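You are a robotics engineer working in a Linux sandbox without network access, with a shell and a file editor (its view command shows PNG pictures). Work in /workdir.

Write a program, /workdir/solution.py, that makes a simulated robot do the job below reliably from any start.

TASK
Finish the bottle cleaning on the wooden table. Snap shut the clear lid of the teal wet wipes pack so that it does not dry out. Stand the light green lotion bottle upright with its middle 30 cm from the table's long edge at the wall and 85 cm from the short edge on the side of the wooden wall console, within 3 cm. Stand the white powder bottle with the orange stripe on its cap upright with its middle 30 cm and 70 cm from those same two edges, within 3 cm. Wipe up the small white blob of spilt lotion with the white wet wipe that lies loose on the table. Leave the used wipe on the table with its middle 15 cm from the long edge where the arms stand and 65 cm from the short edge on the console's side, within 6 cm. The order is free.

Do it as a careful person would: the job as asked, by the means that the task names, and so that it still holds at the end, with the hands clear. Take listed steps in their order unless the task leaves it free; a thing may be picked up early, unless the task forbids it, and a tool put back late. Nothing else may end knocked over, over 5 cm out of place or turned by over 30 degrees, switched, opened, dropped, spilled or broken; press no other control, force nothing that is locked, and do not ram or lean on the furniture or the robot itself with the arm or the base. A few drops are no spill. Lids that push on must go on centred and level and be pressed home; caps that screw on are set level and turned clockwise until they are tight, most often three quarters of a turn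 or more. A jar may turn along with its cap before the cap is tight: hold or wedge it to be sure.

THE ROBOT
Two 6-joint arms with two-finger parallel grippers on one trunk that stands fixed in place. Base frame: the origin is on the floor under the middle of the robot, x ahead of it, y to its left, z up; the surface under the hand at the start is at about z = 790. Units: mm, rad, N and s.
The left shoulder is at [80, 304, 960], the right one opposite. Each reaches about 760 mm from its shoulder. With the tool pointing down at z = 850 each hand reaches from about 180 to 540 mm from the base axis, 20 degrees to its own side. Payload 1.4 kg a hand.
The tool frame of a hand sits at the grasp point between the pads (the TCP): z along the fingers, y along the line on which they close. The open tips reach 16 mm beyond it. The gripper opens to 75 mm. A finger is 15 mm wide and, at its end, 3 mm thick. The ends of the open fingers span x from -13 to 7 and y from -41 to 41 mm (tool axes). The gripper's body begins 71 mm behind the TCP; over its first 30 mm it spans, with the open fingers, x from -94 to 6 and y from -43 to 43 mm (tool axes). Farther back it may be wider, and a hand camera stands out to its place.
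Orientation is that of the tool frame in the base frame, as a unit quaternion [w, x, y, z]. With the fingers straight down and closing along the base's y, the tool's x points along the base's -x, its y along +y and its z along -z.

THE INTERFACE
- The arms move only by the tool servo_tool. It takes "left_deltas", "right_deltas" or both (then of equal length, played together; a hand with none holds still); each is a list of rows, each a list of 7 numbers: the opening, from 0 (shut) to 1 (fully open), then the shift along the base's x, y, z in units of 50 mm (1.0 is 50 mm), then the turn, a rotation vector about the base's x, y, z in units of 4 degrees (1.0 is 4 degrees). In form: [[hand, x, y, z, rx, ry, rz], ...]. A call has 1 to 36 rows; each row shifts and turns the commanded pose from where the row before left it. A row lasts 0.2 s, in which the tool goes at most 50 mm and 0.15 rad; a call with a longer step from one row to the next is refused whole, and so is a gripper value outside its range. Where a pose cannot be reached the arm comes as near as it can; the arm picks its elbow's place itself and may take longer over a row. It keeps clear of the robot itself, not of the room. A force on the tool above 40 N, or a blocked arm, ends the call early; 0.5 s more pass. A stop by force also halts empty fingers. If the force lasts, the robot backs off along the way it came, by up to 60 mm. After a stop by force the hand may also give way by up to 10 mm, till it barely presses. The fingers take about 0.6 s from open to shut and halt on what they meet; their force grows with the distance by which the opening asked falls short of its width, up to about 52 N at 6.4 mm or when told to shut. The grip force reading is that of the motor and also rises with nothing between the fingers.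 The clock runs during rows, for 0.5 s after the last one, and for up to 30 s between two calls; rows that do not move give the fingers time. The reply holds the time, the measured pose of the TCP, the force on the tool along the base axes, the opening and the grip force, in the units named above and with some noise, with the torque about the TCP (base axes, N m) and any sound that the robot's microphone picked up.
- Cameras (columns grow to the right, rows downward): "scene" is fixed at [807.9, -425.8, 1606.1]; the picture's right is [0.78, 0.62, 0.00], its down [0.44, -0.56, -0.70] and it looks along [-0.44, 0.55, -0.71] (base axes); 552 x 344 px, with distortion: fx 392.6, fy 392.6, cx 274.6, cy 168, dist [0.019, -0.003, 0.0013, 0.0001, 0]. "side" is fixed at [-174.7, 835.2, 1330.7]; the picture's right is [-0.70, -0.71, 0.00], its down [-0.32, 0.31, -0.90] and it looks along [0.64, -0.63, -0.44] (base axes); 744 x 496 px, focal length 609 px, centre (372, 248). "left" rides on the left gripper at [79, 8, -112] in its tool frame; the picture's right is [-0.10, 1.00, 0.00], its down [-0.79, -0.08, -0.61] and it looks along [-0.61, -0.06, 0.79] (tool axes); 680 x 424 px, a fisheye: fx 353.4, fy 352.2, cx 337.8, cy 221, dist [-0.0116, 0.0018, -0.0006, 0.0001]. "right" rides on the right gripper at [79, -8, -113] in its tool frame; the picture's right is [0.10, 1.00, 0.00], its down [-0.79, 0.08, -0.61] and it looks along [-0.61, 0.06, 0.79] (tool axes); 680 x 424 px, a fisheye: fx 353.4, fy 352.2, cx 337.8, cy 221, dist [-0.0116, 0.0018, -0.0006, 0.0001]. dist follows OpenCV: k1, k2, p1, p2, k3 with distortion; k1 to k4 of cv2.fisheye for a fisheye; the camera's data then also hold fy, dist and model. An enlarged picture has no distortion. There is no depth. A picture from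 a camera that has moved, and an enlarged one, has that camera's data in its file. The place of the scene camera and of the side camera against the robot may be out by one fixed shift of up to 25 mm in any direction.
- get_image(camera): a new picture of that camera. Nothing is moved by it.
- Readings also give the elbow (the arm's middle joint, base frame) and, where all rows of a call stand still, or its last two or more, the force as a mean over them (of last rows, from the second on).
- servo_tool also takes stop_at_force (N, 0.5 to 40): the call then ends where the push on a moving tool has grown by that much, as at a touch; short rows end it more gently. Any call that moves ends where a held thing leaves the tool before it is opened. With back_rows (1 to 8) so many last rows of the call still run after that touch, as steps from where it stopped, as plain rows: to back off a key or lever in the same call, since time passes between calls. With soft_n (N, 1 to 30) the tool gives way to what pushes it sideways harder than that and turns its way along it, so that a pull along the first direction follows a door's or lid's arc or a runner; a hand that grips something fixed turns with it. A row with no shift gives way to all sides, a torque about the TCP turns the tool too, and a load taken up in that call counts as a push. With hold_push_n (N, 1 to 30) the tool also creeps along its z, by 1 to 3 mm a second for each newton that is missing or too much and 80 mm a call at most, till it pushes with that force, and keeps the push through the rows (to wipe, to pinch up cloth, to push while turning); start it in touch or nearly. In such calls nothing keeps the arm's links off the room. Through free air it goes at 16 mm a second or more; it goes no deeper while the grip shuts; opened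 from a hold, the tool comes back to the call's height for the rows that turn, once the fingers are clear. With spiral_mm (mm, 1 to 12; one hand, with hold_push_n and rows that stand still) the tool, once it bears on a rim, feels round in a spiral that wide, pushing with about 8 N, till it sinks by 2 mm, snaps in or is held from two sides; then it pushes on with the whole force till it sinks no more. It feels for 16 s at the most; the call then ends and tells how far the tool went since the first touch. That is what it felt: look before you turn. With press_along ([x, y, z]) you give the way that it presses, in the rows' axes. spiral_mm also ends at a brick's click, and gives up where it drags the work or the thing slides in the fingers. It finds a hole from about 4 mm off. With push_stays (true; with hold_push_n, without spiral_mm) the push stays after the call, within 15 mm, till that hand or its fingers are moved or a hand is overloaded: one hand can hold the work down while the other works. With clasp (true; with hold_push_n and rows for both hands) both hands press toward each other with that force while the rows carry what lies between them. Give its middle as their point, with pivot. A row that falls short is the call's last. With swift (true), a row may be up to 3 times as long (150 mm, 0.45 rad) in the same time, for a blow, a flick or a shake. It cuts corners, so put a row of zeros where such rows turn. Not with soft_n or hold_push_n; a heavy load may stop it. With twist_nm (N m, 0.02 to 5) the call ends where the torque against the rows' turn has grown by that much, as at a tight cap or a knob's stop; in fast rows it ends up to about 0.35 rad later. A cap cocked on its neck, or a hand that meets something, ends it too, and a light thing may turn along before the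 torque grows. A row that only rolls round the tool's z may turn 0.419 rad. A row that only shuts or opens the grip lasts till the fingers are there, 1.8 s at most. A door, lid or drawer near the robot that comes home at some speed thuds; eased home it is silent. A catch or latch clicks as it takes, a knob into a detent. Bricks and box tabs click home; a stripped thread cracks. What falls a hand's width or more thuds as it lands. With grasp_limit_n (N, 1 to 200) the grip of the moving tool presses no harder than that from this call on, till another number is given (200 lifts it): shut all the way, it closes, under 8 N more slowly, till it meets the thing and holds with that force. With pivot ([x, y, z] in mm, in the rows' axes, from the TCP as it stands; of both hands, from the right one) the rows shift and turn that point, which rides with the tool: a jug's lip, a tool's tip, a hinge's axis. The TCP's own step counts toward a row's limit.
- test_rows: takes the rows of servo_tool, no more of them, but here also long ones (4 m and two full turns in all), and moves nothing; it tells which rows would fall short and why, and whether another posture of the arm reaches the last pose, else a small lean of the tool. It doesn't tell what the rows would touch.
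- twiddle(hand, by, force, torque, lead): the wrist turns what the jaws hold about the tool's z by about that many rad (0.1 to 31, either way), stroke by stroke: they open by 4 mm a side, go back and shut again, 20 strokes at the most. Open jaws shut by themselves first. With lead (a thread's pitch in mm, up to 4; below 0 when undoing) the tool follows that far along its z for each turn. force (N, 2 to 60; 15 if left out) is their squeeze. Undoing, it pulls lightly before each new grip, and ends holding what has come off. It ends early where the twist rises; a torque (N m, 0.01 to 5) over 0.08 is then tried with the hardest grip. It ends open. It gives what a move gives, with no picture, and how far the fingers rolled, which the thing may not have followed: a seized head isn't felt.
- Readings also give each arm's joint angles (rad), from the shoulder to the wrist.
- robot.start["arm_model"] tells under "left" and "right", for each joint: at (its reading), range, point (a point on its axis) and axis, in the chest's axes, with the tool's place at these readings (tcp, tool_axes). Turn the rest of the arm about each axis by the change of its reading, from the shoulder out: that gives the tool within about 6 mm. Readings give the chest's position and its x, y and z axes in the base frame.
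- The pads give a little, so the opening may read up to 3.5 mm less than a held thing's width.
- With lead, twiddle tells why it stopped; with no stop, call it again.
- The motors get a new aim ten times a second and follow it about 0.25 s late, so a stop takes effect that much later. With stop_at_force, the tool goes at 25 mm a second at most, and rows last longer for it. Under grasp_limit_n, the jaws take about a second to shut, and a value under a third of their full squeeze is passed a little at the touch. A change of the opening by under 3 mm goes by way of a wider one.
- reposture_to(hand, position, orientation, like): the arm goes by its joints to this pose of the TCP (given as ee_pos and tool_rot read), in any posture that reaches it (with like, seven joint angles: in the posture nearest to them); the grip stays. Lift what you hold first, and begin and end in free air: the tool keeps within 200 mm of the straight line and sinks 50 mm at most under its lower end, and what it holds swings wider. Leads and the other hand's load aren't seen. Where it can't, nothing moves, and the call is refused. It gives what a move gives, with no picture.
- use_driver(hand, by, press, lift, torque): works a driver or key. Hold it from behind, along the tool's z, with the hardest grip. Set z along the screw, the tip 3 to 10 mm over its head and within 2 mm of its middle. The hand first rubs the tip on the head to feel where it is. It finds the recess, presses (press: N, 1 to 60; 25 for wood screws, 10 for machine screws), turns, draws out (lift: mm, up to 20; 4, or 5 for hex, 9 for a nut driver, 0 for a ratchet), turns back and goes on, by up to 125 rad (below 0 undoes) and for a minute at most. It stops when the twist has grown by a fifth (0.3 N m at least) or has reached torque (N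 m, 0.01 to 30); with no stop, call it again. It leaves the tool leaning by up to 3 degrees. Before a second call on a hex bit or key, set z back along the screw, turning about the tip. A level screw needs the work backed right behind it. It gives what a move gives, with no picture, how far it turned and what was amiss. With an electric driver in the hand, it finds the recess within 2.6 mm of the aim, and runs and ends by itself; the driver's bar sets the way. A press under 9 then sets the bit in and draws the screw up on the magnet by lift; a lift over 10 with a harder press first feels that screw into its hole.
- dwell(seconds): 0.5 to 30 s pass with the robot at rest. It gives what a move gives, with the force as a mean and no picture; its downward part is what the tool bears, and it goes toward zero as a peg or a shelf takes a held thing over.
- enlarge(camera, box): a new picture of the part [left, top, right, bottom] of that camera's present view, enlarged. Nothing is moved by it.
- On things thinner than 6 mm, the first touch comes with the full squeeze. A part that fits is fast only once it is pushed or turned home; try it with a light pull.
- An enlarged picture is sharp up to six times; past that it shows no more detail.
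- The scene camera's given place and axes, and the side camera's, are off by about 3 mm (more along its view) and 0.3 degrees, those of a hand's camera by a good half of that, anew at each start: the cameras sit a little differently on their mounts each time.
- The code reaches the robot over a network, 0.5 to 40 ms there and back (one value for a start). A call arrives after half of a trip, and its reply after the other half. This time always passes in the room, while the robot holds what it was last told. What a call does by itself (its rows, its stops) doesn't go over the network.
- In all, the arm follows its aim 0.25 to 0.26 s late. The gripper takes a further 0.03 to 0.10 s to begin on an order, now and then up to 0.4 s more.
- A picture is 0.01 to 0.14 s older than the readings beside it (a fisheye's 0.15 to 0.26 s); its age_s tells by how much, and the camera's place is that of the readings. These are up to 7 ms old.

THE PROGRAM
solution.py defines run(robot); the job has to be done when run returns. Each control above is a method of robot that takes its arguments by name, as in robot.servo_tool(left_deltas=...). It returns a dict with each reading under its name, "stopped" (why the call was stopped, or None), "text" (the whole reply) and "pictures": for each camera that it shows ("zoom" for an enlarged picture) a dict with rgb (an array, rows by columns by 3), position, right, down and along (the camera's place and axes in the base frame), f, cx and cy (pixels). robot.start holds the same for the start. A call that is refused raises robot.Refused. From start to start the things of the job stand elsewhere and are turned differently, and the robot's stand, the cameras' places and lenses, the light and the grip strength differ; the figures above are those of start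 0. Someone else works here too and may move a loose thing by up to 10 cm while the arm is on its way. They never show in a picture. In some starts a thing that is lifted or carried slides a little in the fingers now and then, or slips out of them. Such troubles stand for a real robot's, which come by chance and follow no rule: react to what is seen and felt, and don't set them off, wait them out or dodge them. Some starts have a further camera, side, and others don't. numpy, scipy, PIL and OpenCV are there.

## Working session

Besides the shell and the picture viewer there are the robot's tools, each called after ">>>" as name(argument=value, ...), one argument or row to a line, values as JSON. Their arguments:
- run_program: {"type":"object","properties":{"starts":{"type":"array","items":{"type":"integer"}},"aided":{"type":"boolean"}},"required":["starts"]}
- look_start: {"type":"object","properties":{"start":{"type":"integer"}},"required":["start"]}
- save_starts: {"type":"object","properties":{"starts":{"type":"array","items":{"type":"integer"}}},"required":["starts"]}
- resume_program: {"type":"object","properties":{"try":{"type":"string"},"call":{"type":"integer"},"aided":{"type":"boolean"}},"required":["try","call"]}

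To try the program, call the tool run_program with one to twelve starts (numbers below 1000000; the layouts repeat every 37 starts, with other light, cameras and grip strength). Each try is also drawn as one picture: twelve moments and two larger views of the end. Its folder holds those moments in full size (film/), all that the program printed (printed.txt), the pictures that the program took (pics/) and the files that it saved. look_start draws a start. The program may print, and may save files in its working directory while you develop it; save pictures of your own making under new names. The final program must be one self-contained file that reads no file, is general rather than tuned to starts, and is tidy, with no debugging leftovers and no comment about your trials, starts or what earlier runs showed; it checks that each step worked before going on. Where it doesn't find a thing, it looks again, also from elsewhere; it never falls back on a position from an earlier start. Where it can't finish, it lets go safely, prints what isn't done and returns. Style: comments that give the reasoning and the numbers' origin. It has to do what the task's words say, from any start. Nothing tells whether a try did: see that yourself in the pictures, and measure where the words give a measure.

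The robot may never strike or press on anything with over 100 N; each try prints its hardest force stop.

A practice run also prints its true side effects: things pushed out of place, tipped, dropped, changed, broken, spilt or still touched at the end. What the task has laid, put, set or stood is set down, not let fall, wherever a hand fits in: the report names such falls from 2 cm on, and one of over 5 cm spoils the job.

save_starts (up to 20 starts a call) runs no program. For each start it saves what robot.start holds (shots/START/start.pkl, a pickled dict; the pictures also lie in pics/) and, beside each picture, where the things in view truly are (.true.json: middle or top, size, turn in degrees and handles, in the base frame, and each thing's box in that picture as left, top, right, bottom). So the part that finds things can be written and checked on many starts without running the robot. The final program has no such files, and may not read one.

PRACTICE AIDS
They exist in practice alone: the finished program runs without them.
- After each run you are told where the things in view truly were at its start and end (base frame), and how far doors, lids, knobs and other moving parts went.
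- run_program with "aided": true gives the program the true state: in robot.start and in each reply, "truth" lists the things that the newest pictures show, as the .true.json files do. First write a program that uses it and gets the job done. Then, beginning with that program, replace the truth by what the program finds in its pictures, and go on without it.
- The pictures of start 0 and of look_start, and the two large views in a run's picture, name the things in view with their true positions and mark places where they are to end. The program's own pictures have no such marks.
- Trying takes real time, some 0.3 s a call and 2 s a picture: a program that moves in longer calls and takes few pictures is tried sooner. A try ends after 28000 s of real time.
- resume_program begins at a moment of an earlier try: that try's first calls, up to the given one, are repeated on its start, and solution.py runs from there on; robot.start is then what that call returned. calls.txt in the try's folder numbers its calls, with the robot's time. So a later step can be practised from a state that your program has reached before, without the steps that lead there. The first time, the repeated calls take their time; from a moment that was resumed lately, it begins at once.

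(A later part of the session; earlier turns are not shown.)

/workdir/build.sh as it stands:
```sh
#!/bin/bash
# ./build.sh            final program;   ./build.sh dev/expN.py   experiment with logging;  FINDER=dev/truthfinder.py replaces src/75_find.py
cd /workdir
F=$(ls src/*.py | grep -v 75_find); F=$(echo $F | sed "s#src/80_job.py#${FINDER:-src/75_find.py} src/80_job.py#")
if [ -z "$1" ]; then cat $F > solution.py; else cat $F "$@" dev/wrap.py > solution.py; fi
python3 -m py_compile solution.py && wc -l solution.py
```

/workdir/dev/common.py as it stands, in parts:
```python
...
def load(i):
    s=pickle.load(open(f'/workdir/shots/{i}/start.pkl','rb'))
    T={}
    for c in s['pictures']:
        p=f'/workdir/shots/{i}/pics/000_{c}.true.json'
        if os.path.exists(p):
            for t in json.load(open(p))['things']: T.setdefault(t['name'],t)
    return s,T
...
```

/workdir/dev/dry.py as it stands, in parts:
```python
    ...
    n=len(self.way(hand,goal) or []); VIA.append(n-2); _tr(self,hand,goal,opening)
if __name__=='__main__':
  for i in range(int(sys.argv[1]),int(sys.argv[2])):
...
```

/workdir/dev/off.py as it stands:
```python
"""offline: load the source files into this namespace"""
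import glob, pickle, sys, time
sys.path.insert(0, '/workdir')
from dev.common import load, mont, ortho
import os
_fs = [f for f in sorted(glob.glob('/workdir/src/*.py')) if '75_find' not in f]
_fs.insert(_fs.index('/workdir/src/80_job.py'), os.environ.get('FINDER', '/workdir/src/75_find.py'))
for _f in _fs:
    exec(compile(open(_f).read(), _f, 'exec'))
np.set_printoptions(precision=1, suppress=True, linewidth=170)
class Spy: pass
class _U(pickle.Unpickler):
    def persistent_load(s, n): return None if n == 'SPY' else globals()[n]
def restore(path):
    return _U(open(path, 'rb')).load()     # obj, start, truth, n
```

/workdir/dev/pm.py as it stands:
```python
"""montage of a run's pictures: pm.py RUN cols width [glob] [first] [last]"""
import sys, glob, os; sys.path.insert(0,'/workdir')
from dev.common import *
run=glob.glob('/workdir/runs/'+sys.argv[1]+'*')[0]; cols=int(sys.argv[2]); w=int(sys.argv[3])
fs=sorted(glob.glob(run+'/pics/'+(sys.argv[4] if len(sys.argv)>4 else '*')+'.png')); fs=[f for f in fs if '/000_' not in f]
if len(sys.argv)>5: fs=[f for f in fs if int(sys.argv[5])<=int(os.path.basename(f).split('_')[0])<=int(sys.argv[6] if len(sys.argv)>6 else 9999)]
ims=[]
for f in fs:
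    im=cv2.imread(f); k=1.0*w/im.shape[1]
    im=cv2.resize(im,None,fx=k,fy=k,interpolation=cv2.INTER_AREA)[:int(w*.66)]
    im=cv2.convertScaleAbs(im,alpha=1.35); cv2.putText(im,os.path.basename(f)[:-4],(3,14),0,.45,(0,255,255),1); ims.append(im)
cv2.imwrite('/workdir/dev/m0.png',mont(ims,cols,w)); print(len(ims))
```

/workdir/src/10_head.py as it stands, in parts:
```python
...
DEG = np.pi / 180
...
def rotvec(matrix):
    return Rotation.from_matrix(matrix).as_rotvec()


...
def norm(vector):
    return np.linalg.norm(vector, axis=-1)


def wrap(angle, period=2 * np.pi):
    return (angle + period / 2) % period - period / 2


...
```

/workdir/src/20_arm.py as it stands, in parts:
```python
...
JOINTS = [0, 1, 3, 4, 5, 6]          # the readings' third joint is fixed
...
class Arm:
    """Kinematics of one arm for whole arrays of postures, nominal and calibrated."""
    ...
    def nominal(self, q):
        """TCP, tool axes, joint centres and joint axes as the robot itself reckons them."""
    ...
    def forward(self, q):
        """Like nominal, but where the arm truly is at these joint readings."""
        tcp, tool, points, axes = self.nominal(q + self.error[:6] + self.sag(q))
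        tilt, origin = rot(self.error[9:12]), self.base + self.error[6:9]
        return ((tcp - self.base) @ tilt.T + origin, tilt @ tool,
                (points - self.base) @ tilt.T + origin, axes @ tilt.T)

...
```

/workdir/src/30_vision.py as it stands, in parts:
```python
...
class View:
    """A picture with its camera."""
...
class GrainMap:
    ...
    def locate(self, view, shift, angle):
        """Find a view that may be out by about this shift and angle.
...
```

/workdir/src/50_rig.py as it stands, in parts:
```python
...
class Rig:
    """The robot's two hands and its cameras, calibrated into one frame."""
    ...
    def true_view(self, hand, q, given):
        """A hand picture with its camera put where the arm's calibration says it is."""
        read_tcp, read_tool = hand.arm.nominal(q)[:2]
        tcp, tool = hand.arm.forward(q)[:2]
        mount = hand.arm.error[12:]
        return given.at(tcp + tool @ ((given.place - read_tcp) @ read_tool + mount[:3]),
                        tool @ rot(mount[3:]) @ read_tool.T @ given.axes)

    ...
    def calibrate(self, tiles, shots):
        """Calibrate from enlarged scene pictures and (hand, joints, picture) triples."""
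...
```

>>> run_program(
  starts=[0,1,2,24],
  aided=true,
)

```text
start 0: the program ran to its end; ended at 240 s after 159 calls; force stops 0; side effects: none; picture: runs/017_start0/film.png
truly, at the start (base frame, mm): wipes lid middle [439.0, -171.0, 845.0], turned to 163.2 degrees (shut 0.0, open 172.0); lotion bottle middle [281.0, 527.0, 877.0], turned -90.0 degrees; wooden table top [600.0, 450.0, 790.0], turned -90.0 degrees; powder bottle middle [407.0, 623.0, 863.0], turned -90.0 degrees; wet wipe middle [324.0, 134.0, 794.0], its own corners [[263.0, 159.0, 793.0], [383.0, 146.0, 790.0], [388.0, 186.0, 790.0], [278.0, 175.0, 790.0]], 49% lying open; flip lid middle [281.0, 527.0, 969.0], turned to -0.0 degrees (shut 0.0, open 150.0); wet wipes pack middle [447.0, -108.0, 812.0], turned -7.0 degrees; bottle cap middle [407.0, 623.0, 940.0], turned -90.0 degrees
truly, at the end (base frame, mm): wipes lid middle [447.0, -107.0, 837.0], turned to -0.0 degrees (shut 0.0, open 172.0); lotion bottle middle [690.0, 553.0, 877.0], turned -158.0 degrees; wooden table top [600.0, 450.0, 790.0], turned -90.0 degrees; powder bottle middle [693.0, 396.0, 863.0], turned -172.0 degrees; wet wipe middle [324.0, 134.0, 794.0], its own corners [[263.0, 159.0, 793.0], [383.0, 146.0, 790.0], [388.0, 186.0, 790.0], [278.0, 175.0, 790.0]], 49% lying open; bottle cap middle [693.0, 396.0, 940.0], turned -172.0 degrees; flip lid middle [690.0, 553.0, 969.0], turned to -0.0 degrees (shut 0.0, open 150.0); bottle cap middle [859.0, 407.0, 975.0], turned -88.0 degrees; bottle cap middle [856.0, 291.0, 975.0], turned -102.0 degrees; lotion bottle middle [859.0, 407.0, 884.0], turned -88.0 degrees; lotion bottle middle [856.0, 291.0, 884.0], turned -102.0 degrees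; nail brush middle [700.0, 770.0, 807.0], turned -20.0 degrees
truly, parts that move: wipes lid turns from 0 (shut) to 172 (open) degrees: 163.2 at the start, -0 to 163.2 on the way, -0 at the end; flip lid turns from 0 (shut) to 150 (open) degrees: -0 at the start, -0 to 0.3 on the way, -0 at the end
stand_bottles no grip brings the lotion bottle to its place

start 1: the program ran to its end; ended at 230 s after 161 calls; force stops 0; side effects: none; picture: runs/017_start1/film.png
truly, at the start (base frame, mm): wipes lid middle [489.0, -471.0, 845.0], turned to 163.2 degrees (shut 0.0, open 172.0); lotion bottle middle [577.0, 136.0, 877.0], turned -90.0 degrees; wooden table top [650.0, 150.0, 790.0], turned -90.0 degrees; powder bottle middle [660.0, 77.0, 863.0], turned -90.0 degrees; wet wipe middle [374.0, -166.0, 794.0], its own corners [[313.0, -141.0, 793.0], [433.0, -154.0, 790.0], [438.0, -114.0, 790.0], [328.0, -125.0, 790.0]], 49% lying open; flip lid middle [577.0, 136.0, 969.0], turned to -0.0 degrees (shut 0.0, open 150.0); wet wipes pack middle [497.0, -408.0, 812.0], turned -7.0 degrees; bottle cap middle [660.0, 77.0, 940.0], turned -90.0 degrees
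truly, at the end (base frame, mm): wipes lid middle [497.0, -407.0, 837.0], turned to -0.0 degrees (shut 0.0, open 172.0); lotion bottle middle [766.0, 248.0, 877.0], turned -7.0 degrees; wooden table top [650.0, 150.0, 790.0], turned -90.0 degrees; powder bottle middle [756.0, 99.0, 863.0], turned -21.0 degrees; wet wipe middle [374.0, -166.0, 794.0], its own corners [[313.0, -141.0, 793.0], [433.0, -154.0, 790.0], [438.0, -114.0, 790.0], [328.0, -125.0, 790.0]], 49% lying open; bottle cap middle [756.0, 99.0, 940.0], turned -21.0 degrees; flip lid middle [767.0, 249.0, 972.0], turned to 7.5 degrees (shut 0.0, open 150.0); bottle cap middle [1028.0, 57.0, 975.0], turned -88.0 degrees; wet wipes pack middle [497.0, -408.0, 812.0], turned -7.0 degrees; lotion bottle middle [1028.0, 57.0, 884.0], turned -88.0 degrees; nail brush middle [750.0, 470.0, 807.0], turned -20.0 degrees; bottle cap middle [1025.0, -59.0, 975.0], turned -102.0 degrees; lotion bottle middle [1025.0, -59.0, 884.0], turned -102.0 degrees
truly, parts that move: wipes lid turns from 0 (shut) to 172 (open) degrees: 163.2 at the start, -0 to 163.2 on the way, -0 at the end; flip lid turns from 0 (shut) to 150 (open) degrees: -0 at the start, -0 to 7.5 on the way, 7.5 at the end
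stand_bottles no grip brings the lotion bottle to its place

start 2: the program ran to its end; ended at 182 s after 111 calls; force stops 0; side effects: none; picture: runs/017_start2/film.png
truly, at the start (base frame, mm): wipes lid middle [439.0, -471.0, 845.0], turned to 163.2 degrees (shut 0.0, open 172.0); lotion bottle middle [271.0, 176.0, 877.0], turned -90.0 degrees; wooden table top [600.0, 150.0, 790.0], turned -90.0 degrees; powder bottle middle [482.0, 248.0, 863.0], turned -90.0 degrees; wet wipe middle [324.0, -166.0, 794.0], its own corners [[263.0, -141.0, 793.0], [383.0, -154.0, 790.0], [388.0, -114.0, 790.0], [278.0, -125.0, 790.0]], 49% lying open; flip lid middle [271.0, 176.0, 969.0], turned to -0.0 degrees (shut 0.0, open 150.0); bottle cap middle [482.0, 248.0, 940.0], turned -90.0 degrees; wet wipes pack middle [447.0, -408.0, 812.0], turned -7.0 degrees
truly, at the end (base frame, mm): wipes lid middle [447.0, -407.0, 837.0], turned to -0.0 degrees (shut 0.0, open 172.0); lotion bottle middle [708.0, 252.0, 877.0], turned -37.0 degrees; wooden table top [600.0, 150.0, 790.0], turned -90.0 degrees; powder bottle middle [482.0, 248.0, 863.0], turned -90.0 degrees; wet wipe middle [324.0, -166.0, 794.0], its own corners [[263.0, -141.0, 793.0], [383.0, -154.0, 790.0], [388.0, -114.0, 790.0], [278.0, -125.0, 790.0]], 49% lying open; flip lid middle [709.0, 253.0, 972.0], turned to 8.6 degrees (shut 0.0, open 150.0); bottle cap middle [482.0, 248.0, 940.0], turned -90.0 degrees; lotion bottle middle [891.0, 57.0, 884.0], turned -88.0 degrees; bottle cap middle [891.0, 57.0, 975.0], turned -88.0 degrees; wet wipes pack middle [447.0, -408.0, 812.0], turned -7.0 degrees; lid middle [910.0, 500.0, 838.0], turned -60.0 degrees; face cream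 jar middle [910.0, 500.0, 815.0], turned -60.0 degrees; lotion bottle middle [888.0, -59.0, 884.0], turned -102.0 degrees; bottle cap middle [888.0, -59.0, 975.0], turned -102.0 degrees
truly, parts that move: wipes lid turns from 0 (shut) to 172 (open) degrees: 163.2 at the start, -0 to 163.2 on the way, -0 at the end; flip lid turns from 0 (shut) to 150 (open) degrees: -0 at the start, -0 to 8.6 on the way, 8.6 at the end
stand_bottles the left arm stopped (left hand out of reach, approached as far as the arm can)

start 24: the program ran to its end; ended at 247 s after 158 calls; force stops 0; side effects: none; picture: runs/017_start24/film.png
truly, at the start (base frame, mm): wipes lid middle [439.0, -371.0, 845.0], turned to 163.2 degrees (shut 0.0, open 172.0); lotion bottle middle [331.0, 414.0, 877.0], turned -90.0 degrees; wooden table top [600.0, 250.0, 790.0], turned -90.0 degrees; powder bottle middle [395.0, 377.0, 863.0], turned -90.0 degrees; wet wipe middle [324.0, -66.0, 794.0], its own corners [[263.0, -41.0, 793.0], [383.0, -54.0, 790.0], [388.0, -14.0, 790.0], [278.0, -25.0, 790.0]], 49% lying open; wet wipes pack middle [447.0, -308.0, 812.0], turned -7.0 degrees; bottle cap middle [395.0, 377.0, 940.0], turned -90.0 degrees; flip lid middle [331.0, 414.0, 969.0], turned to -0.0 degrees (shut 0.0, open 150.0)
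truly, at the end (base frame, mm): wipes lid middle [447.0, -307.0, 837.0], turned to -0.0 degrees (shut 0.0, open 172.0); lotion bottle middle [696.0, 353.0, 877.0], turned -17.0 degrees; wooden table top [600.0, 250.0, 790.0], turned -90.0 degrees; powder bottle middle [697.0, 201.0, 863.0], turned 178.0 degrees; wet wipe middle [324.0, -66.0, 794.0], its own corners [[263.0, -41.0, 793.0], [383.0, -54.0, 790.0], [388.0, -14.0, 790.0], [278.0, -25.0, 790.0]], 49% lying open; bottle cap middle [697.0, 201.0, 940.0], turned 178.0 degrees; flip lid middle [696.0, 352.0, 969.0], turned to -0.0 degrees (shut 0.0, open 150.0); bottle cap middle [856.0, 175.0, 975.0], turned -102.0 degrees; bottle cap middle [859.0, 291.0, 975.0], turned -88.0 degrees; lotion bottle middle [856.0, 175.0, 884.0], turned -102.0 degrees; lotion bottle middle [859.0, 291.0, 884.0], turned -88.0 degrees; wet wipes pack middle [447.0, -308.0, 812.0], turned -7.0 degrees; nail brush middle [700.0, 570.0, 807.0], turned -20.0 degrees
truly, parts that move: wipes lid turns from 0 (shut) to 172 (open) degrees: 163.2 at the start, -0 to 163.2 on the way, -0 at the end; flip lid turns from 0 (shut) to 150 (open) degrees: -0 at the start, -0 to -0 on the way, -0 at the end
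stand_bottles no grip brings the lotion bottle to its place
```

```bash
cd /workdir && cat dev/dry.txt; python3 - <<'EOF'
import pickle,numpy as np
for st in (0,1,2,24):
    print('== start',st)
    for l in open(f'/workdir/runs/017_start{st}/dev.txt'):
        if not l.startswith('    '): print(l.rstrip()[:150])
    s,log=pickle.load(open(f'/workdir/runs/017_start{st}/log.pkl','rb')); last=0
    for k,(n,a,r) in enumerate(log):
        for t in r.get('truth',[]):
            if t['name']=='flip lid' and abs(t['now']-last)>.2: last=t['now']; print('  flip',k+1,last,t['centre'])
EOF
```

```text
4  Ll p30 s10 n2 | Lp p25 s10 n1 ['l'] sim 241 cpu 29
5  Ll p35 s-20 n2 | Lp p35 s0 n1 ['l'] sim 241 cpu 19
6  Ll p25 s20 n2 | Lp p20 s20 n1 ['l'] sim 270 cpu 25
7  Lp p30 s-20 n1 | Ll p35 s-20 n1 ['r'] sim 244 cpu 21
8  Ll p40 s20 n2 | Lp p30 s20 n1 ['l'] sim 249 cpu 24
9  Lp p40 s-30 n1 | Ll p40 s-20 n1 ['l'] sim 247 cpu 27
10  Lp p40 s-20 n1 | Ll p35 s-10 n1 ['l'] sim 247 cpu 28
11  Ll p25 s-10 n2 | Lp p25 s-20 n1 ['l'] sim 257 cpu 25
12  Lp p30 s-20 n1 | Ll p40 s20 n1 ['r'] sim 246 cpu 24
13  Lp p30 s20 n2 | Ll p35 s20 n1 ['r'] sim 249 cpu 26
14  Lp p30 s0 n1 | Ll p25 s-10 n1 ['l'] sim 257 cpu 71
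15  Lp p35 s-20 n1 | Ll p35 s20 n1 ['r'] sim 247 cpu 34
16  Lp p25 s10 n1 | Ll p40 s20 n1 ['r'] sim 251 cpu 21
17  Lp p35 s-20 n1 | Ll p40 s-10 n1 ['r'] sim 249 cpu 22
18  Lp p30 s-10 n1 | Ll p25 s-10 n1 ['l'] sim 257 cpu 36
19  Ll p35 s-10 n2 | Lp p30 s-20 n2 ['l'] sim 252 cpu 29
20  Ll p35 s0 n2 | Lp p30 s10 n1 ['l'] sim 252 cpu 28
21  Lp p30 s0 n1 | Ll p30 s0 n1 ['l'] sim 257 cpu 25
22  Lp p25 s10 n1 | Ll p30 s10 n1 ['r'] sim 258 cpu 23
23  Lp p30 s0 n1 | Ll p40 s10 n1 ['r'] sim 246 cpu 22
24  Ll p40 s50 n3 | Lp p40 s-10 n1 ['l'] sim 249 cpu 27
25  Lp p20 s10 n1 | Ll p25 s20 n1 ['r'] sim 261 cpu 22
26  Ll p30 s30 n2 | Lp p25 s0 n1 ['l'] sim 249 cpu 29
27  Lp p20 s0 n1 | Ll p25 s0 n1 ['r'] sim 249 cpu 23
28  Ll p35 s0 n2 | Lp p25 s0 n1 ['l'] sim 251 cpu 36
29  Ll p40 s10 n2 | Lp p35 s10 n1 ['l'] sim 257 cpu 31
30  Ll p35 s0 n2 | Lp p35 s10 n1 ['l'] sim 246 cpu 30
31  Ll p35 s10 n2 | Lp p35 s10 n1 ['l'] sim 253 cpu 30
32  Ll p40 s-10 n2 | Lp p30 s-10 n2 ['l'] sim 251 cpu 32
33  Lp p30 s10 n1 | Ll p30 s0 n1 ['r'] sim 242 cpu 18
34  Ll p35 s10 n1 | Lp p35 s10 n1 ['l'] sim 239 cpu 28
35  Ll p25 s20 n2 | Lp p25 s20 n1 ['l'] sim 248 cpu 29
36  Ll p20 s0 n2 | Lp p25 s20 n1 ['l'] sim 258 cpu 28
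== start 0
cal 15 [ 10.2   0.9 -21.7   0.2  -0.3  -0. ]
found wet wipes pack [ 447. -108.   -7.] -> [ 447. -108.] -7 t 125.6
carry left lotion bottle pitch 30 skew 0 legs 2 call 84
found lotion bottle [ 700.   550.  -158.7] -> [856. 291.] -102 t 185.2
carry left powder bottle pitch 40 skew 0 legs 1 call 123
found powder bottle [ 700.   400.  -171.1] -> [693. 396.] -172 t 236.2
!! stand_bottles no grip brings the lotion bottle to its place
  flip 102 0.3 [693.0, 548.0, 995.0]
  flip 111 -0.0 [690.0, 553.0, 969.0]
== start 1
cal 15 [ -5.9  -1.9 -16.   -0.1  -0.1   0.2]
found wet wipes pack [ 497. -408.   -7.] -> [ 497. -408.] -7 t 126.4
carry left lotion bottle pitch 30 skew 10 legs 2 call 82
found lotion bottle [750.  250.  -14.1] -> [1028.   57.] -88 t 184.5
carry left powder bottle pitch 25 skew 20 legs 1 call 126
found powder bottle [750.  100.  -36.2] -> [756.  99.] -21 t 227.3
!! stand_bottles no grip brings the lotion bottle to its place
  flip 91 0.9 [588.0, 137.0, 970.0]
  flip 98 1.1 [664.0, 186.0, 994.0]
  flip 108 6.5 [762.0, 249.0, 972.0]
  flip 113 7.5 [767.0, 249.0, 972.0]
== start 2
cal 15 [-9.2  6.7 -8.4 -0.1 -0.2  0.2]
found wet wipes pack [ 447. -408.   -7.] -> [ 447. -408.] -7 t 126.5
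carry left lotion bottle pitch 30 skew 10 legs 2 call 82
!! stand_bottles the left arm stopped (left hand out of reach, approached as far as the arm can)
  flip 96 8.5 [708.0, 251.0, 995.0]
== start 24
cal 16 [  4.5   0.6 -12.8  -0.   -0.2  -0.2]
found wet wipes pack [ 447. -308.   -7.] -> [ 447. -308.] -7 t 126.0
carry left lotion bottle pitch 40 skew 50 legs 3 call 82
found lotion bottle [700.  350.  -35.5] -> [856. 175.] -102 t 188.7
carry left powder bottle pitch 40 skew -10 legs 1 call 123
found powder bottle [ 700.   200.  -178.9] -> [697. 201.] 178 t 242.6
!! stand_bottles no grip brings the lotion bottle to its place
```

```bash
cd /workdir && cat > dev/b4.py <<'EOF'
import os; os.environ['FINDER']='/workdir/dev/truthfinder.py'
exec(open('/workdir/dev/off.py').read())
for st in sys.argv[2:]:
    print('== start',st)
    s,log=pickle.load(open(glob.glob(f'/workdir/runs/{sys.argv[1]}_start{st}/log.pkl')[0],'rb')); arm=Arm(s,'left'); r0=None
    for k,(n,a,r) in enumerate(log):
        if n=='servo_tool':
            r0=r
            if r['stopped'] or any('reach' in x for x in r): print([l for l in r['text'].splitlines() if 'reach' in l or 'stop' in l], np.array(r['left_joint angles'])[JOINTS]/DEG)
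        if n=='get_image' and k>80 and 'left' in r['pictures']:
            p,R=arm.nominal(np.array(r0['left_joint angles'])[JOINTS])[:2]
            ts=[t for t in r['truth'] if t['name'] in('lotion bottle','powder bottle') and t['size'][1]<45 and t['size'][0]>70 and norm(t['centre']-p)<200]
            f=[t['now'] for t in r['truth'] if t['name']=='flip lid']
            if ts:
                t=min(ts,key=lambda t:norm(t['centre']-p))
                print(k+1,t['name'][0],t['centre'],'in hand',(t['centre']-p)@R,'yaw %.0f tilt %s foot %s'%(wrap(t['yaw']*DEG-np.arctan2(R[1,1],R[0,1])+np.pi/2,np.pi)/DEG,t['tilt'],t['foot_top_z'][0]),'w',r0['left_width'],f)
EOF
python3 dev/b4.py 017 1 2 24
```

```text
== start 1
82 l [577.0, 136.0, 877.0] in hand [ 35.4 -20.8 108.2] yaw -8 tilt 0 foot 790.0 w 74.9 [-0.0]
86 l [577.0, 136.0, 877.0] in hand [ 40.6 -17.2  16.6] yaw -8 tilt 0 foot 790.0 w 74.9 [-0.0]
95 l [587.0, 138.0, 903.0] in hand [48.9 -9.7 20.3] yaw -3 tilt 1 foot 815.0 w 36.9 [1.0]
99 l [663.0, 186.0, 902.0] in hand [55.3 -7.5 24.6] yaw -4 tilt 1 foot 814.0 w 36.9 [1.1]
103 l [758.0, 248.0, 908.0] in hand [62.7  0.4 28. ] yaw -4 tilt 1 foot 821.0 w 36.9 [1.2]
111 l [764.0, 248.0, 878.0] in hand [64.3 -2.8 28.6] yaw -3 tilt 2 foot 790.0 w 36.6 [6.5]
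117 l [766.0, 248.0, 877.0] in hand [ 50.2  -2.6 122.7] yaw -3 tilt 0 foot 790.0 w 74.9 [7.5]
120 l [766.0, 248.0, 877.0] in hand [ 50.2  -2.6 122.7] yaw -3 tilt 0 foot 790.0 w 74.9 [7.5]
126 p [660.0, 77.0, 863.0] in hand [ 44.5 -17.9  96.4] yaw -19 tilt 0 foot 790.0 w 74.9 [7.5]
130 p [660.0, 77.0, 863.0] in hand [ 47.7 -13.4   6.9] yaw -19 tilt 0 foot 790.0 w 74.9 [7.5]
135 p [664.0, 81.0, 887.0] in hand [49.4 -6.1  6.1] yaw -4 tilt 0 foot 813.0 w 39.0 [7.5]
139 p [750.0, 104.0, 877.0] in hand [56.4  5.7 14.2] yaw -5 tilt 1 foot 802.0 w 39.0 [7.5]
147 p [757.0, 99.0, 866.0] in hand [56.7  5.1 15.5] yaw -5 tilt 1 foot 792.0 w 39.0 [7.5]
153 p [756.0, 99.0, 863.0] in hand [ 77.1   2.2 105.6] yaw -5 tilt 0 foot 790.0 w 74.8 [7.5]
156 p [756.0, 99.0, 863.0] in hand [ 77.1   2.2 105.6] yaw -5 tilt 0 foot 790.0 w 74.8 [7.5]
158 p [756.0, 99.0, 863.0] in hand [ 77.1   2.2 105.6] yaw -5 tilt 0 foot 790.0 w 74.8 [7.5]
== start 2
82 l [271.0, 176.0, 877.0] in hand [145.5 -14.1  75.7] yaw -10 tilt 0 foot 790.0 w 74.8 [-0.0]
86 l [271.0, 176.0, 877.0] in hand [43.5 -8.3 21.5] yaw -10 tilt 0 foot 790.0 w 74.8 [-0.0]
91 l [281.0, 178.0, 903.0] in hand [44.2  0.3 21.3] yaw -5 tilt 1 foot 815.0 w 37.3 [-0.0]
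95 l [500.0, 382.0, 905.0] in hand [35.1 -3.9 28.4] yaw -6 tilt 2 foot 817.0 w 37.2 [0.0]
99 l [707.0, 251.0, 900.0] in hand [57.5  1.9 27.5] yaw -3 tilt 0 foot 812.0 w 37.1 [8.5]
104 l [707.0, 251.0, 877.0] in hand [58.5  0.9 27.3] yaw -2 tilt 1 foot 790.0 w 37.1 [8.6]
["left hand out of reach, approached as far as the arm can: row 1 (row 1: the arm can't take that pose from this posture; short by 0.0 mm and 0.052 rad)"] [ -2.3  50.5  62.1   7.8  57.9 -19.2]
108 l [708.0, 252.0, 877.0] in hand [57.3  1.  27.7] yaw -2 tilt 0 foot 790.0 w 75.2 [8.6]
== start 24
82 l [331.0, 414.0, 877.0] in hand [ 29.5   8.4 111.9] yaw -49 tilt 0 foot 790.0 w 75.1 [-0.0]
86 l [331.0, 414.0, 877.0] in hand [30.   5.1 22.4] yaw -49 tilt 0 foot 790.0 w 75.1 [-0.0]
91 l [329.0, 412.0, 904.0] in hand [29.5  2.  22.3] yaw -31 tilt 0 foot 817.0 w 49.4 [-0.0]
95 l [320.0, 466.0, 902.0] in hand [29.5  2.8 22.6] yaw -32 tilt 0 foot 815.0 w 49.4 [-0.0]
99 l [479.0, 501.0, 904.0] in hand [28.6  2.6 21. ] yaw -31 tilt 0 foot 816.0 w 49.4 [-0.0]
103 l [697.0, 353.0, 905.0] in hand [28.4  2.1 24.3] yaw -32 tilt 0 foot 818.0 w 49.4 [-0.0]
108 l [699.0, 353.0, 881.0] in hand [27.3  2.3 24.9] yaw -31 tilt 0 foot 794.0 w 49.4 [-0.0]
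114 l [696.0, 353.0, 877.0] in hand [ 23.7   0.4 107.3] yaw -31 tilt 0 foot 790.0 w 74.6 [-0.0]
117 l [696.0, 353.0, 877.0] in hand [ 22.6   0.9 107.3] yaw -31 tilt 0 foot 790.0 w 74.6 [-0.0]
123 p [395.0, 377.0, 863.0] in hand [ 29.1  -6.6 118.2] yaw 11 tilt 0 foot 790.0 w 74.6 [-0.0]
127 p [395.0, 377.0, 863.0] in hand [25.9 -5.6 29.4] yaw 11 tilt 0 foot 790.0 w 74.6 [-0.0]
132 p [389.0, 379.0, 888.0] in hand [23.4 -1.9 28.3] yaw 8 tilt 1 foot 814.0 w 39.7 [-0.0]
136 p [695.0, 202.0, 885.0] in hand [22.9 -2.8 25.1] yaw 7 tilt 2 foot 810.0 w 39.7 [-0.0]
144 p [700.0, 201.0, 870.0] in hand [21.4 -1.4 25.2] yaw 7 tilt 0 foot 796.0 w 39.7 [-0.0]
150 p [697.0, 201.0, 863.0] in hand [ 27.5  -2.5 114.2] yaw 8 tilt 0 foot 790.0 w 74.4 [-0.0]
153 p [697.0, 201.0, 863.0] in hand [ 26.9  -2.4 114.1] yaw 8 tilt 0 foot 790.0 w 74.4 [-0.0]
155 p [697.0, 201.0, 863.0] in hand [ 26.9  -2.4 114.1] yaw 8 tilt 0 foot 790.0 w 74.4 [-0.0]
```

```bash
cd /workdir && for s in 0 1 2 24; do echo == $s; grep -E "in hand|carry" runs/017_start$s/dev.txt | cut -c1-140; done; python3 dev/pm.py 017_start1 4 440 '*left' 95 175
```

```text
== 0
carry left lotion bottle pitch 30 skew 0 legs 2 call 84
    in hand [37.8 -0.9 24.9] yaw -0 tilt 0 foot 790.0 w 75.1 miss [-0.7  0.3  0.4] []
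    in hand [37.1  7.8 23.5] yaw 0 tilt 2 foot 813.0 w 37.2 miss [-1.  -0.5 -2. ] []
    in hand [  -1.8 -418.6  125.5] yaw 32 tilt 0 foot 790.0 w 37.2 miss [-0.4 -0.1 -0.2] []
    in hand [  31.1 -299.1   79.4] yaw 56 tilt 0 foot 790.0 w 37.2 miss [-1.5  0.7  3.1] []
    in hand [   5.4 -297.6   66.3] yaw 57 tilt 0 foot 790.0 w 37.2 miss [-0.2 -0.2  1.4] []
    in hand [   1.  -297.8  152.1] yaw 57 tilt 0 foot 790.0 w 75.3 miss [ 0.9  0.1 -3.3] []
carry left powder bottle pitch 40 skew 0 legs 1 call 123
    in hand [23.7 -3.1 32.6] yaw 0 tilt 0 foot 790.0 w 75.3 miss [-2.8 -1.5 -2.6] []
    in hand [25.1  8.2 31.7] yaw -0 tilt 1 foot 813.0 w 39.5 miss [-1.5 -1.  -3.1] []
    in hand [30.9  1.4 25.7] yaw -0 tilt 1 foot 816.0 w 39.5 miss [-2.  -0.1  0.6] []
    in hand [28.8  0.4 24.8] yaw -0 tilt 2 foot 790.0 w 39.5 miss [-1.7 -1.9 -1.6] []
    in hand [ 30.    1.3 114.4] yaw -0 tilt 0 foot 790.0 w 74.6 miss [ 1.2 -2.7 -2.8] []
== 1
carry left lotion bottle pitch 30 skew 10 legs 2 call 82
    in hand [34.7  0.4 23.1] yaw -10 tilt 0 foot 790.0 w 74.9 miss [-0.1  1.1 -2.4] []
    in hand [41.8  8.9 26.2] yaw -4 tilt 1 foot 815.0 w 36.9 miss [1.1 0.5 6.3] []
    in hand [-154.   117.4  408.6] yaw -53 tilt 0 foot 790.0 w 36.9 miss [ 1.3 -1.6  4.7] []
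    in hand [ -81.9 -286.9  294.8] yaw 82 tilt 0 foot 790.0 w 36.9 miss [ 1.8 -2.  12.3] []
    in hand [ -98.4 -292.6  276.8] yaw 82 tilt 0 foot 790.0 w 36.6 miss [6.7 1.2 9. ] []
    in hand [-128.4 -173.6  356.7] yaw -84 tilt 0 foot 790.0 w 74.9 miss [-1.7 -0.8 -6.5] []
carry left powder bottle pitch 25 skew 20 legs 1 call 126
    in hand [32.   0.1 15. ] yaw -20 tilt 0 foot 790.0 w 74.9 miss [-0.3  0.9  0.9] []
    in hand [33.   7.3 13.7] yaw -5 tilt 0 foot 813.0 w 39.0 miss [-2.2  0.9  0.3] []
    in hand [31.3  3.  16.9] yaw -5 tilt 1 foot 802.0 w 39.0 miss [-2.9  1.7 -9.9] []
    in hand [31.4  1.7 18.2] yaw -5 tilt 1 foot 792.0 w 39.0 miss [ 2.2 -1.2  4.9] []
    in hand [ 45.    3.  110.7] yaw -5 tilt 0 foot 790.0 w 74.8 miss [ 2.6 -2.7 13.1] []
== 2
carry left lotion bottle pitch 30 skew 10 legs 2 call 82
    in hand [36.2  0.7 23. ] yaw -10 tilt 0 foot 790.0 w 74.8 miss [ 0.1 -0.1 -1.2] []
    in hand [36.5  9.5 22.5] yaw -5 tilt 1 foot 815.0 w 37.3 miss [ 0.9 -0.2 -0.2] []
    in hand [32.9  7.4 26.9] yaw -5 tilt 2 foot 817.0 w 37.2 miss [ 1.1 -0.1  1. ] []
    in hand [-108.1 -147.6  319.3] yaw -67 tilt 0 foot 790.0 w 37.1 miss [ 0.9 -0.9  2.8] []
    in hand [-128.1 -150.4  306.3] yaw -68 tilt 0 foot 790.0 w 37.1 miss [ 1.8 -0.7  5.6] []
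== 24
carry left lotion bottle pitch 40 skew 50 legs 3 call 82
    in hand [32.4  0.9 28.4] yaw -50 tilt 0 foot 790.0 w 75.1 miss [ 0.1 -0.9 -0.7] []
    in hand [31.6 -1.8 28.3] yaw -32 tilt 0 foot 817.0 w 49.4 miss [-0.3 -0.7  0.3] []
    in hand [30.5 -1.8 28.4] yaw -33 tilt 0 foot 815.0 w 49.4 miss [ 1.2 -0.3 -0.7] []
    in hand [-230.5   10.7  372.6] yaw -58 tilt 0 foot 790.0 w 49.4 miss [-1.  -1.5  0.8] []
    in hand [ -21.  -207.5  127.6] yaw 64 tilt 0 foot 790.0 w 49.4 miss [-0.9 -0.4  3.6] []
    in hand [ -38.7 -208.5  108. ] yaw 63 tilt 0 foot 790.0 w 49.4 miss [ 0.4 -0.9  4. ] []
    in hand [ -45.6 -209.7  189.8] yaw 63 tilt 0 foot 790.0 w 74.6 miss [ 2.8  0.5 -4.8] []
carry left powder bottle pitch 40 skew -10 legs 1 call 123
    in hand [28.2  0.  31.6] yaw 10 tilt 0 foot 790.0 w 74.6 miss [0.  0.7 1.1] []
    in hand [25.4  3.3 30.4] yaw 7 tilt 1 foot 814.0 w 39.7 miss [-2.2  1.4 -1.8] []
    in hand [27.7 -0.2 29.4] yaw 6 tilt 2 foot 810.0 w 39.7 miss [-2.5  2.2 -3.5] []
    in hand [26.4  1.1 29.5] yaw 7 tilt 0 foot 796.0 w 39.7 miss [0.3 0.1 5.3] []
    in hand [ 35.6   1.1 118.7] yaw 7 tilt 0 foot 790.0 w 74.4 miss [ 2.8 -1.   4.1] []
14
```

View /workdir/dev/m0.png

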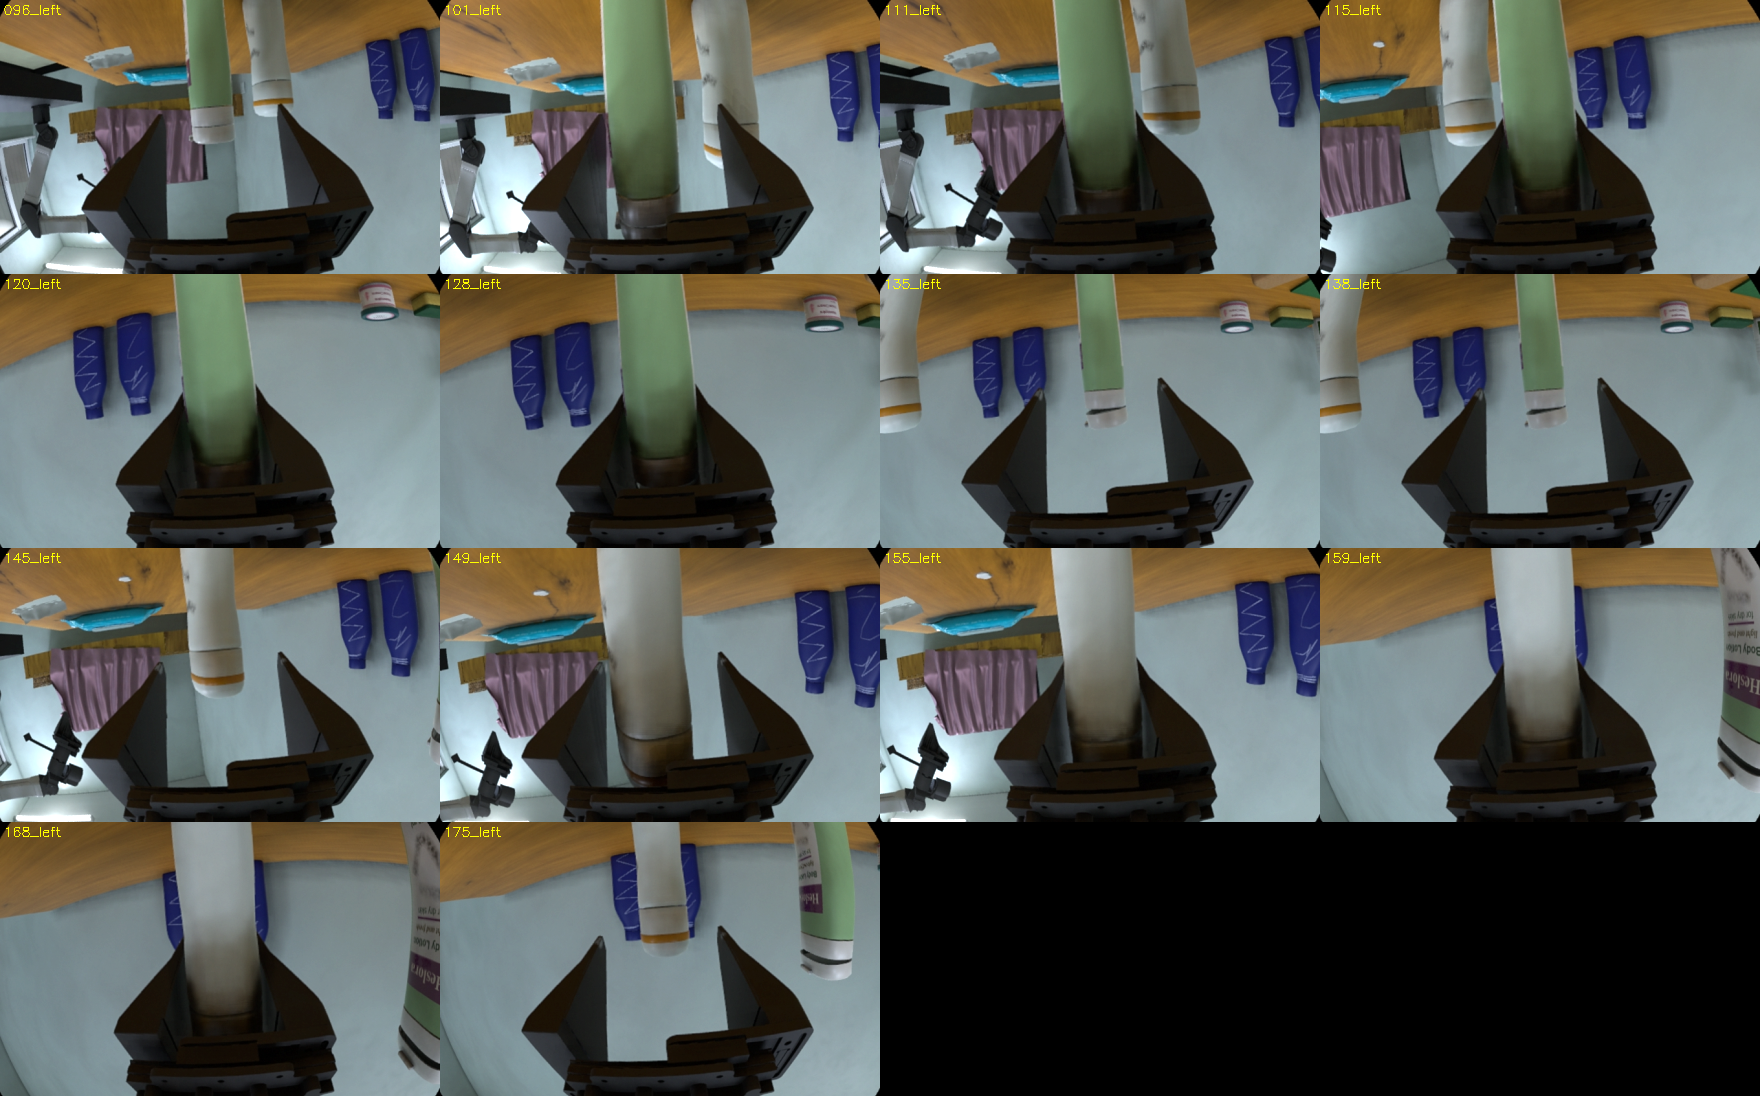

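```bash
cd /workdir
cat > dev/b5.py <<'EOF'
import os; os.environ['FINDER']='/workdir/dev/truthfinder.py'
exec(open('/workdir/dev/off.py').read())
import json
def loadpic(f):
    p=json.load(open(f[:-4]+'.json')); p['rgb']=cv2.imread(f)[...,::-1].copy(); return p
class R0: pass
def replay(run):
    """rig + tiles + all hand shots of a run"""
    s,log=pickle.load(open(run+'/log.pkl','rb')); r=R0(); r.start=s; rig=Rig(r)
    fs=[f for f in sorted(glob.glob(run+'/pics/*.png'),key=lambda f:int(os.path.basename(f).split('_')[0])) if '/000_' not in f]
    tiles=[];shots=[];k=0;r0=s;truths=[]
    for n,a,rep in log:
        if n=='servo_tool': r0=rep
        elif n in('get_image','enlarge'):
            f=fs[k];k+=1;cam=list(rep['pictures'])[0]; assert cam in f
            if cam=='zoom':
                if len(tiles)<9: tiles.append(View(loadpic(f)))
            elif cam!='scene': shots.append((rig.hands[cam],np.array(r0[cam+'_joint angles'])[JOINTS],View(loadpic(f)))); truths.append((r0[cam+'_width'],rep.get('truth')))
    return rig,tiles,shots,truths
if __name__=='__main__':
  for st in (0,1,2,24):
    rig,tiles,shots,truths=replay('runs/017_start%d'%st); rig.calibrate(tiles,shots[:16])
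    for h in rig.hands.values():
        e=h.arm.error; print(st,h.name,'J',e[:6]/DEG,'base',e[6:9],e[9:12]/DEG,'mount',e[12:15],e[15:]/DEG)
    for (h,q,g),(w,tr) in zip(shots[16:],truths[16:]):
        if h.name!='left': continue
        v=rig.true_view(h,q,g); f=rig.map.locate(v,8,1.5*DEG); p,R=h.arm.forward(q)[:2]
        ts=[t for t in tr if t['name'] in('lotion bottle','powder bottle') and t['size'][1]<45 and t['size'][0]>70 and norm(t['centre']-p)<80]
        print('   q',(q/DEG).round(),'w',w,(ts[0]['name'][0],(ts[0]['centre']-p)@R) if ts and w<60 else '', ('reg',(f[0].place-v.place)@R,rotvec(f[0].axes@v.axes.T)@R/DEG,len(f[2])) if f else '')
    pickle.dump((rig.scene_error,[h.arm.error for h in rig.hands.values()]),open('dev/cal%d.pkl'%st,'wb'))
EOF
python3 dev/b5.py
```

```text
0 left J [-0.4  0.1  0.1 -2.  -1.2 -0.5] base [0.1 0.2 0.4] [ 0.2 -0.7  0. ] mount [-1.4  0.6  0.9] [-0.2 -0.2 -0. ]
0 right J [-0.1  0.7 -0.  -2.1 -0.1  0.2] base [-0.7  0.  -0.1] [ 0.1 -1.3 -0. ] mount [-0.8 -0.5  0.2] [-0.  -0.2  0. ]
   q [ -6. -12. 129.  54. 151.  79.] w 75.1  
   q [-24.  -9. 141.  14. 144.  48.] w 75.1  
   q [-24. -12. 137.  21. 143.  48.] w 37.2 ('l', array([37.1,  7.8, 23.5])) 
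   q [-20.   8. 122.  -1. 125.  23.] w 37.2 ('l', array([38.4,  7.3, 20.7])) ('reg', array([-0.9,  0.7,  0.5]), array([0.3, 0.3, 0.1]), 14)
   q [-21.  58.  43.  20.  92.   1.] w 37.2 ('l', array([40.8,  1.6, 17.2])) 
   q [-21.  59.  48.  14.  91.   0.] w 37.2 ('l', array([40.8,  3.1, 17.7])) 
   q [-21.  36.  80.   6.  92.   0.] w 75.3  ('reg', array([-1.5, -0.4,  2.2]), array([ 0. ,  0.2, -0. ]), 14)
   q [-21.  36.  80.   6.  92.   0.] w 75.3  ('reg', array([-1.7, -0.1,  1.8]), array([ 0.1,  0.2, -0. ]), 14)
   q [-23.  17.  97.  43. 136.  57.] w 75.3  ('reg', array([ 0.2, -1.3, -0.4]), array([0.1, 0.1, 0.2]), 29)
   q [-31.  26. 100.  25. 132.  46.] w 75.3  ('reg', array([ 0.6, -1.6, -0.4]), array([0.1, 0. , 0.1]), 24)
   q [-31.  24.  96.  30. 132.  47.] w 39.5 ('p', array([25.1,  6.6, 31.5])) ('reg', array([ 0.7, -0.9,  0.3]), array([-0. ,  0.2,  0.1]), 24)
   q [-8. 53. 51. 28. 91.  1.] w 39.5 ('p', array([30. ,  0.7, 26.2])) ('reg', array([ 0.1, -0.4,  1.4]), array([-0.2, -0. , -0.1]), 23)
   q [-8. 54. 56. 23. 91.  0.] w 39.5 ('p', array([27.9, -0.3, 25.4])) ('reg', array([-0.1, -1.7,  0.6]), array([-0.2,  0. , -0.1]), 21)
   q [-8. 34. 78. 20. 91.  0.] w 74.6  ('reg', array([-0.5,  0.1,  0.6]), array([ 0.1, -0. , -0. ]), 29)
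   q [-8. 34. 78. 20. 91.  0.] w 74.6  ('reg', array([-0.5, -0.2,  0.7]), array([ 0.1, -0. , -0. ]), 29)
   q [-8. 34. 78. 20. 91.  0.] w 74.6  ('reg', array([-0.7,  0. ,  0.7]), array([ 0.1,  0. , -0. ]), 29)
1 left J [-0.7  0.9  0.5  4.  -2.1  3.1] base [ 4.8  2.2 -0.3] [ 0.2 -1.5  0.1] mount [-2.2 -0.7  1. ] [ 0.1 -0.1 -0. ]
1 right J [ 0.6  0.4  0.2  0.7  1.2 -0.9] base [-4.4 -2.  -0.6] [ 0.  -1.1  0.1] mount [ 1.5 -0.1 -0.6] [-0.2  0.  -0. ]
   q [ -3.  47.  51.  66.  32. -81.] w 74.9  
   q [  6.  47.  64.  40.  34. -65.] w 74.9  
   q [  6.  46.  58.  47.  35. -65.] w 36.9 ('l', array([41.8,  8.9, 26.2])) 
   q [  3.  43.  69.  13.  53. -31.] w 36.9 ('l', array([38.1,  6. , 31.6])) 
   q [ 5. 59. 40. 14. 92. -3.] w 36.9 ('l', array([40.1,  0.4, 31.5])) ('reg', array([ 2.3,  2.5, -3.4]), array([ 0. ,  0.2, -0. ]), 13)
   q [ 5. 60. 46.  7. 92. -3.] w 36.6 ('l', array([41.5, -2.9, 32.4])) ('reg', array([ 2. ,  0.3, -1.2]), array([0.1, 0.1, 0. ]), 12)
   q [ 5. 36. 79.  1. 92. -3.] w 74.9  ('reg', array([0.2, 0.6, 1. ]), array([ 0.1,  0.1, -0. ]), 15)
   q [ 5. 36. 79.  1. 92. -3.] w 74.9  ('reg', array([0.3, 0.5, 0.6]), array([ 0. ,  0.1, -0. ]), 15)
   q [  4.  51.  57.  27.  35. -48.] w 74.9  
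   q [ 11.  63.  46.  19.  40. -39.] w 74.9  
   q [ 11.  62.  41.  25.  40. -39.] w 39.0 ('p', array([34.3,  7.4, 14.1])) 
   q [17. 68. 36.  8. 91. -3.] w 39.0 ('p', array([32.7,  3.2, 17.3])) 
   q [17. 68. 38.  3. 92. -2.] w 39.0 ('p', array([32.8,  2. , 18.7])) 
   q [ 17.  41.  79. -12.  92.  -2.] w 74.8  
   q [ 17.  41.  79. -12.  92.  -2.] w 74.8  
   q [ 17.  41.  79. -12.  92.  -2.] w 74.8  
2 left J [ 0.1  0.3  0.1  4.   0.9 -1.1] base [ 5.6 -0.5 -0.5] [ 0.2 -0.8 -0. ] mount [-0.8 -0.4  0.6] [-0.1 -0.2  0. ]
2 right J [ 0.1  0.6 -0.1  0.8 -0.1 -1.2] base [-4.8 -0.1  0.2] [-0.  -1.3  0. ] mount [ 1.7  1.2 -1.2] [-0.1 -0.2 -0. ]
   q [  0. -24. 122.  61.  30. -69.] w 74.8  
   q [  0. -19. 146.  33.  30. -69.] w 74.8  
   q [  0. -22. 141.  39.  30. -69.] w 37.3 ('l', array([36.5,  9.5, 22.5])) 
   q [-28.  34.  78.  63.  29. -88.] w 37.2 ('l', array([32.9,  7.4, 26.9])) 
   q [ -2.  50.  58.  13.  57. -19.] w 37.1 ('l', array([39.6,  5.1, 29.1])) ('reg', array([3.5, 1. , 0.5]), array([-0.2, -0. , -0.1]), 12)
   q [ -2.  50.  62.   8.  58. -19.] w 37.1 ('l', array([40.5,  4.2, 29.1])) ('reg', array([2.4, 0. , 0.2]), array([-0.2,  0.1, -0.1]), 12)
   q [ -2.  50.  62.   8.  58. -19.] w 75.2  ('reg', array([ 2. , -0.7,  1.4]), array([-0.1, -0.1, -0. ]), 12)
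24 left J [ 0.   0.  -0.7 -1.3 -0.7  1.6] base [-5.4  2.5  1.5] [ 0.  -0.5 -0. ] mount [ 0.5 -1.8 -1.6] [-0.  -0.1  0. ]
24 right J [-0.5  0.2 -0.2  1.5 -0.3  3.3] base [ 5.  -2.7 -0.6] [-0.2 -0.6 -0. ] mount [-1.4  0.8  0.5] [-0.  0.  0.]
   q [ -56.    1.  111.   78.   41. -101.] w 75.1  ('reg', array([2.6, 0.9, 0.4]), array([ 0.2, -0.1,  0.3]), 27)
   q [-41.  -0. 126.  47.  41. -78.] w 75.1  ('reg', array([ 2.1, -0.7, -0.7]), array([ 0. , -0. , -0.1]), 27)
   q [-41.  -2. 121.  53.  42. -78.] w 49.4 ('l', array([33.4, -2.4, 29. ])) ('reg', array([ 2.2, -0.6, -0.4]), array([ 0.2,  0. , -0.2]), 30)
   q [-50.   5. 115.  58.  41. -85.] w 49.4 ('l', array([32.4, -2.6, 29.3])) ('reg', array([1.8, 0.9, 0.6]), array([ 0.6, -0.1,  0. ]), 27)
   q [-36.  27.  87.  42.  46. -58.] w 49.4 ('l', array([33.7, -0.5, 27. ])) 
   q [ -2.  56.  42.  34. 100.   6.] w 49.4 ('l', array([34.5,  4. , 29. ])) ('reg', array([0.7, 1.2, 2.7]), array([ 0.3,  0.1, -0. ]), 13)
   q [ -2.  57.  46.  30. 100.   7.] w 49.4 ('l', array([33.4,  4.3, 29.4])) ('reg', array([1.6, 1. , 1.8]), array([ 0.3,  0.1, -0. ]), 13)
   q [ -1.  37.  69.  27. 102.   8.] w 74.6  ('reg', array([1.5, 0.4, 2.4]), array([ 0.2, -0.2, -0.1]), 17)
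   q [ -1.  37.  70.  27. 102.   8.] w 74.6  ('reg', array([ 1.8, -0.2,  2. ]), array([ 0.1, -0.2, -0.1]), 17)
   q [ 18.  16.  98.  78. 140. 100.] w 74.6  ('reg', array([-0. , -0.1, -0.2]), array([0.3, 0. , 0.1]), 26)
   q [  6.  14. 113.  49. 141.  81.] w 74.6  ('reg', array([ 1.3,  0.2, -0.6]), array([ 0.2, -0.1,  0.2]), 22)
   q [  5.  13. 110.  55. 141.  81.] w 39.7 ('p', array([26.2,  3.4, 31.4])) ('reg', array([ 0.6,  0.5, -0.3]), array([0.2, 0.1, 0.3]), 23)
   q [ 9. 56. 46. 30. 91. -1.] w 39.7 ('p', array([28.8, -0.2, 30.5])) ('reg', array([ 1. , -2.1,  0.9]), array([0. , 0. , 0.1]), 24)
   q [ 9. 56. 52. 23. 91. -1.] w 39.7 ('p', array([27.5,  1.1, 30.4])) ('reg', array([ 1.3, -0.5,  1.2]), array([0.1, 0. , 0. ]), 22)
   q [ 9. 35. 75. 21. 91. -2.] w 74.4  ('reg', array([0.9, 0.6, 0.6]), array([ 0.2, -0. ,  0. ]), 24)
   q [ 9. 35. 75. 21. 91. -2.] w 74.4  ('reg', array([ 0.8, -0.2,  0.2]), array([ 0., -0., -0.]), 25)
   q [ 9. 35. 75. 21. 91. -2.] w 74.4  ('reg', array([0.5, 0.2, 0.3]), array([0.1, 0. , 0. ]), 24)
```

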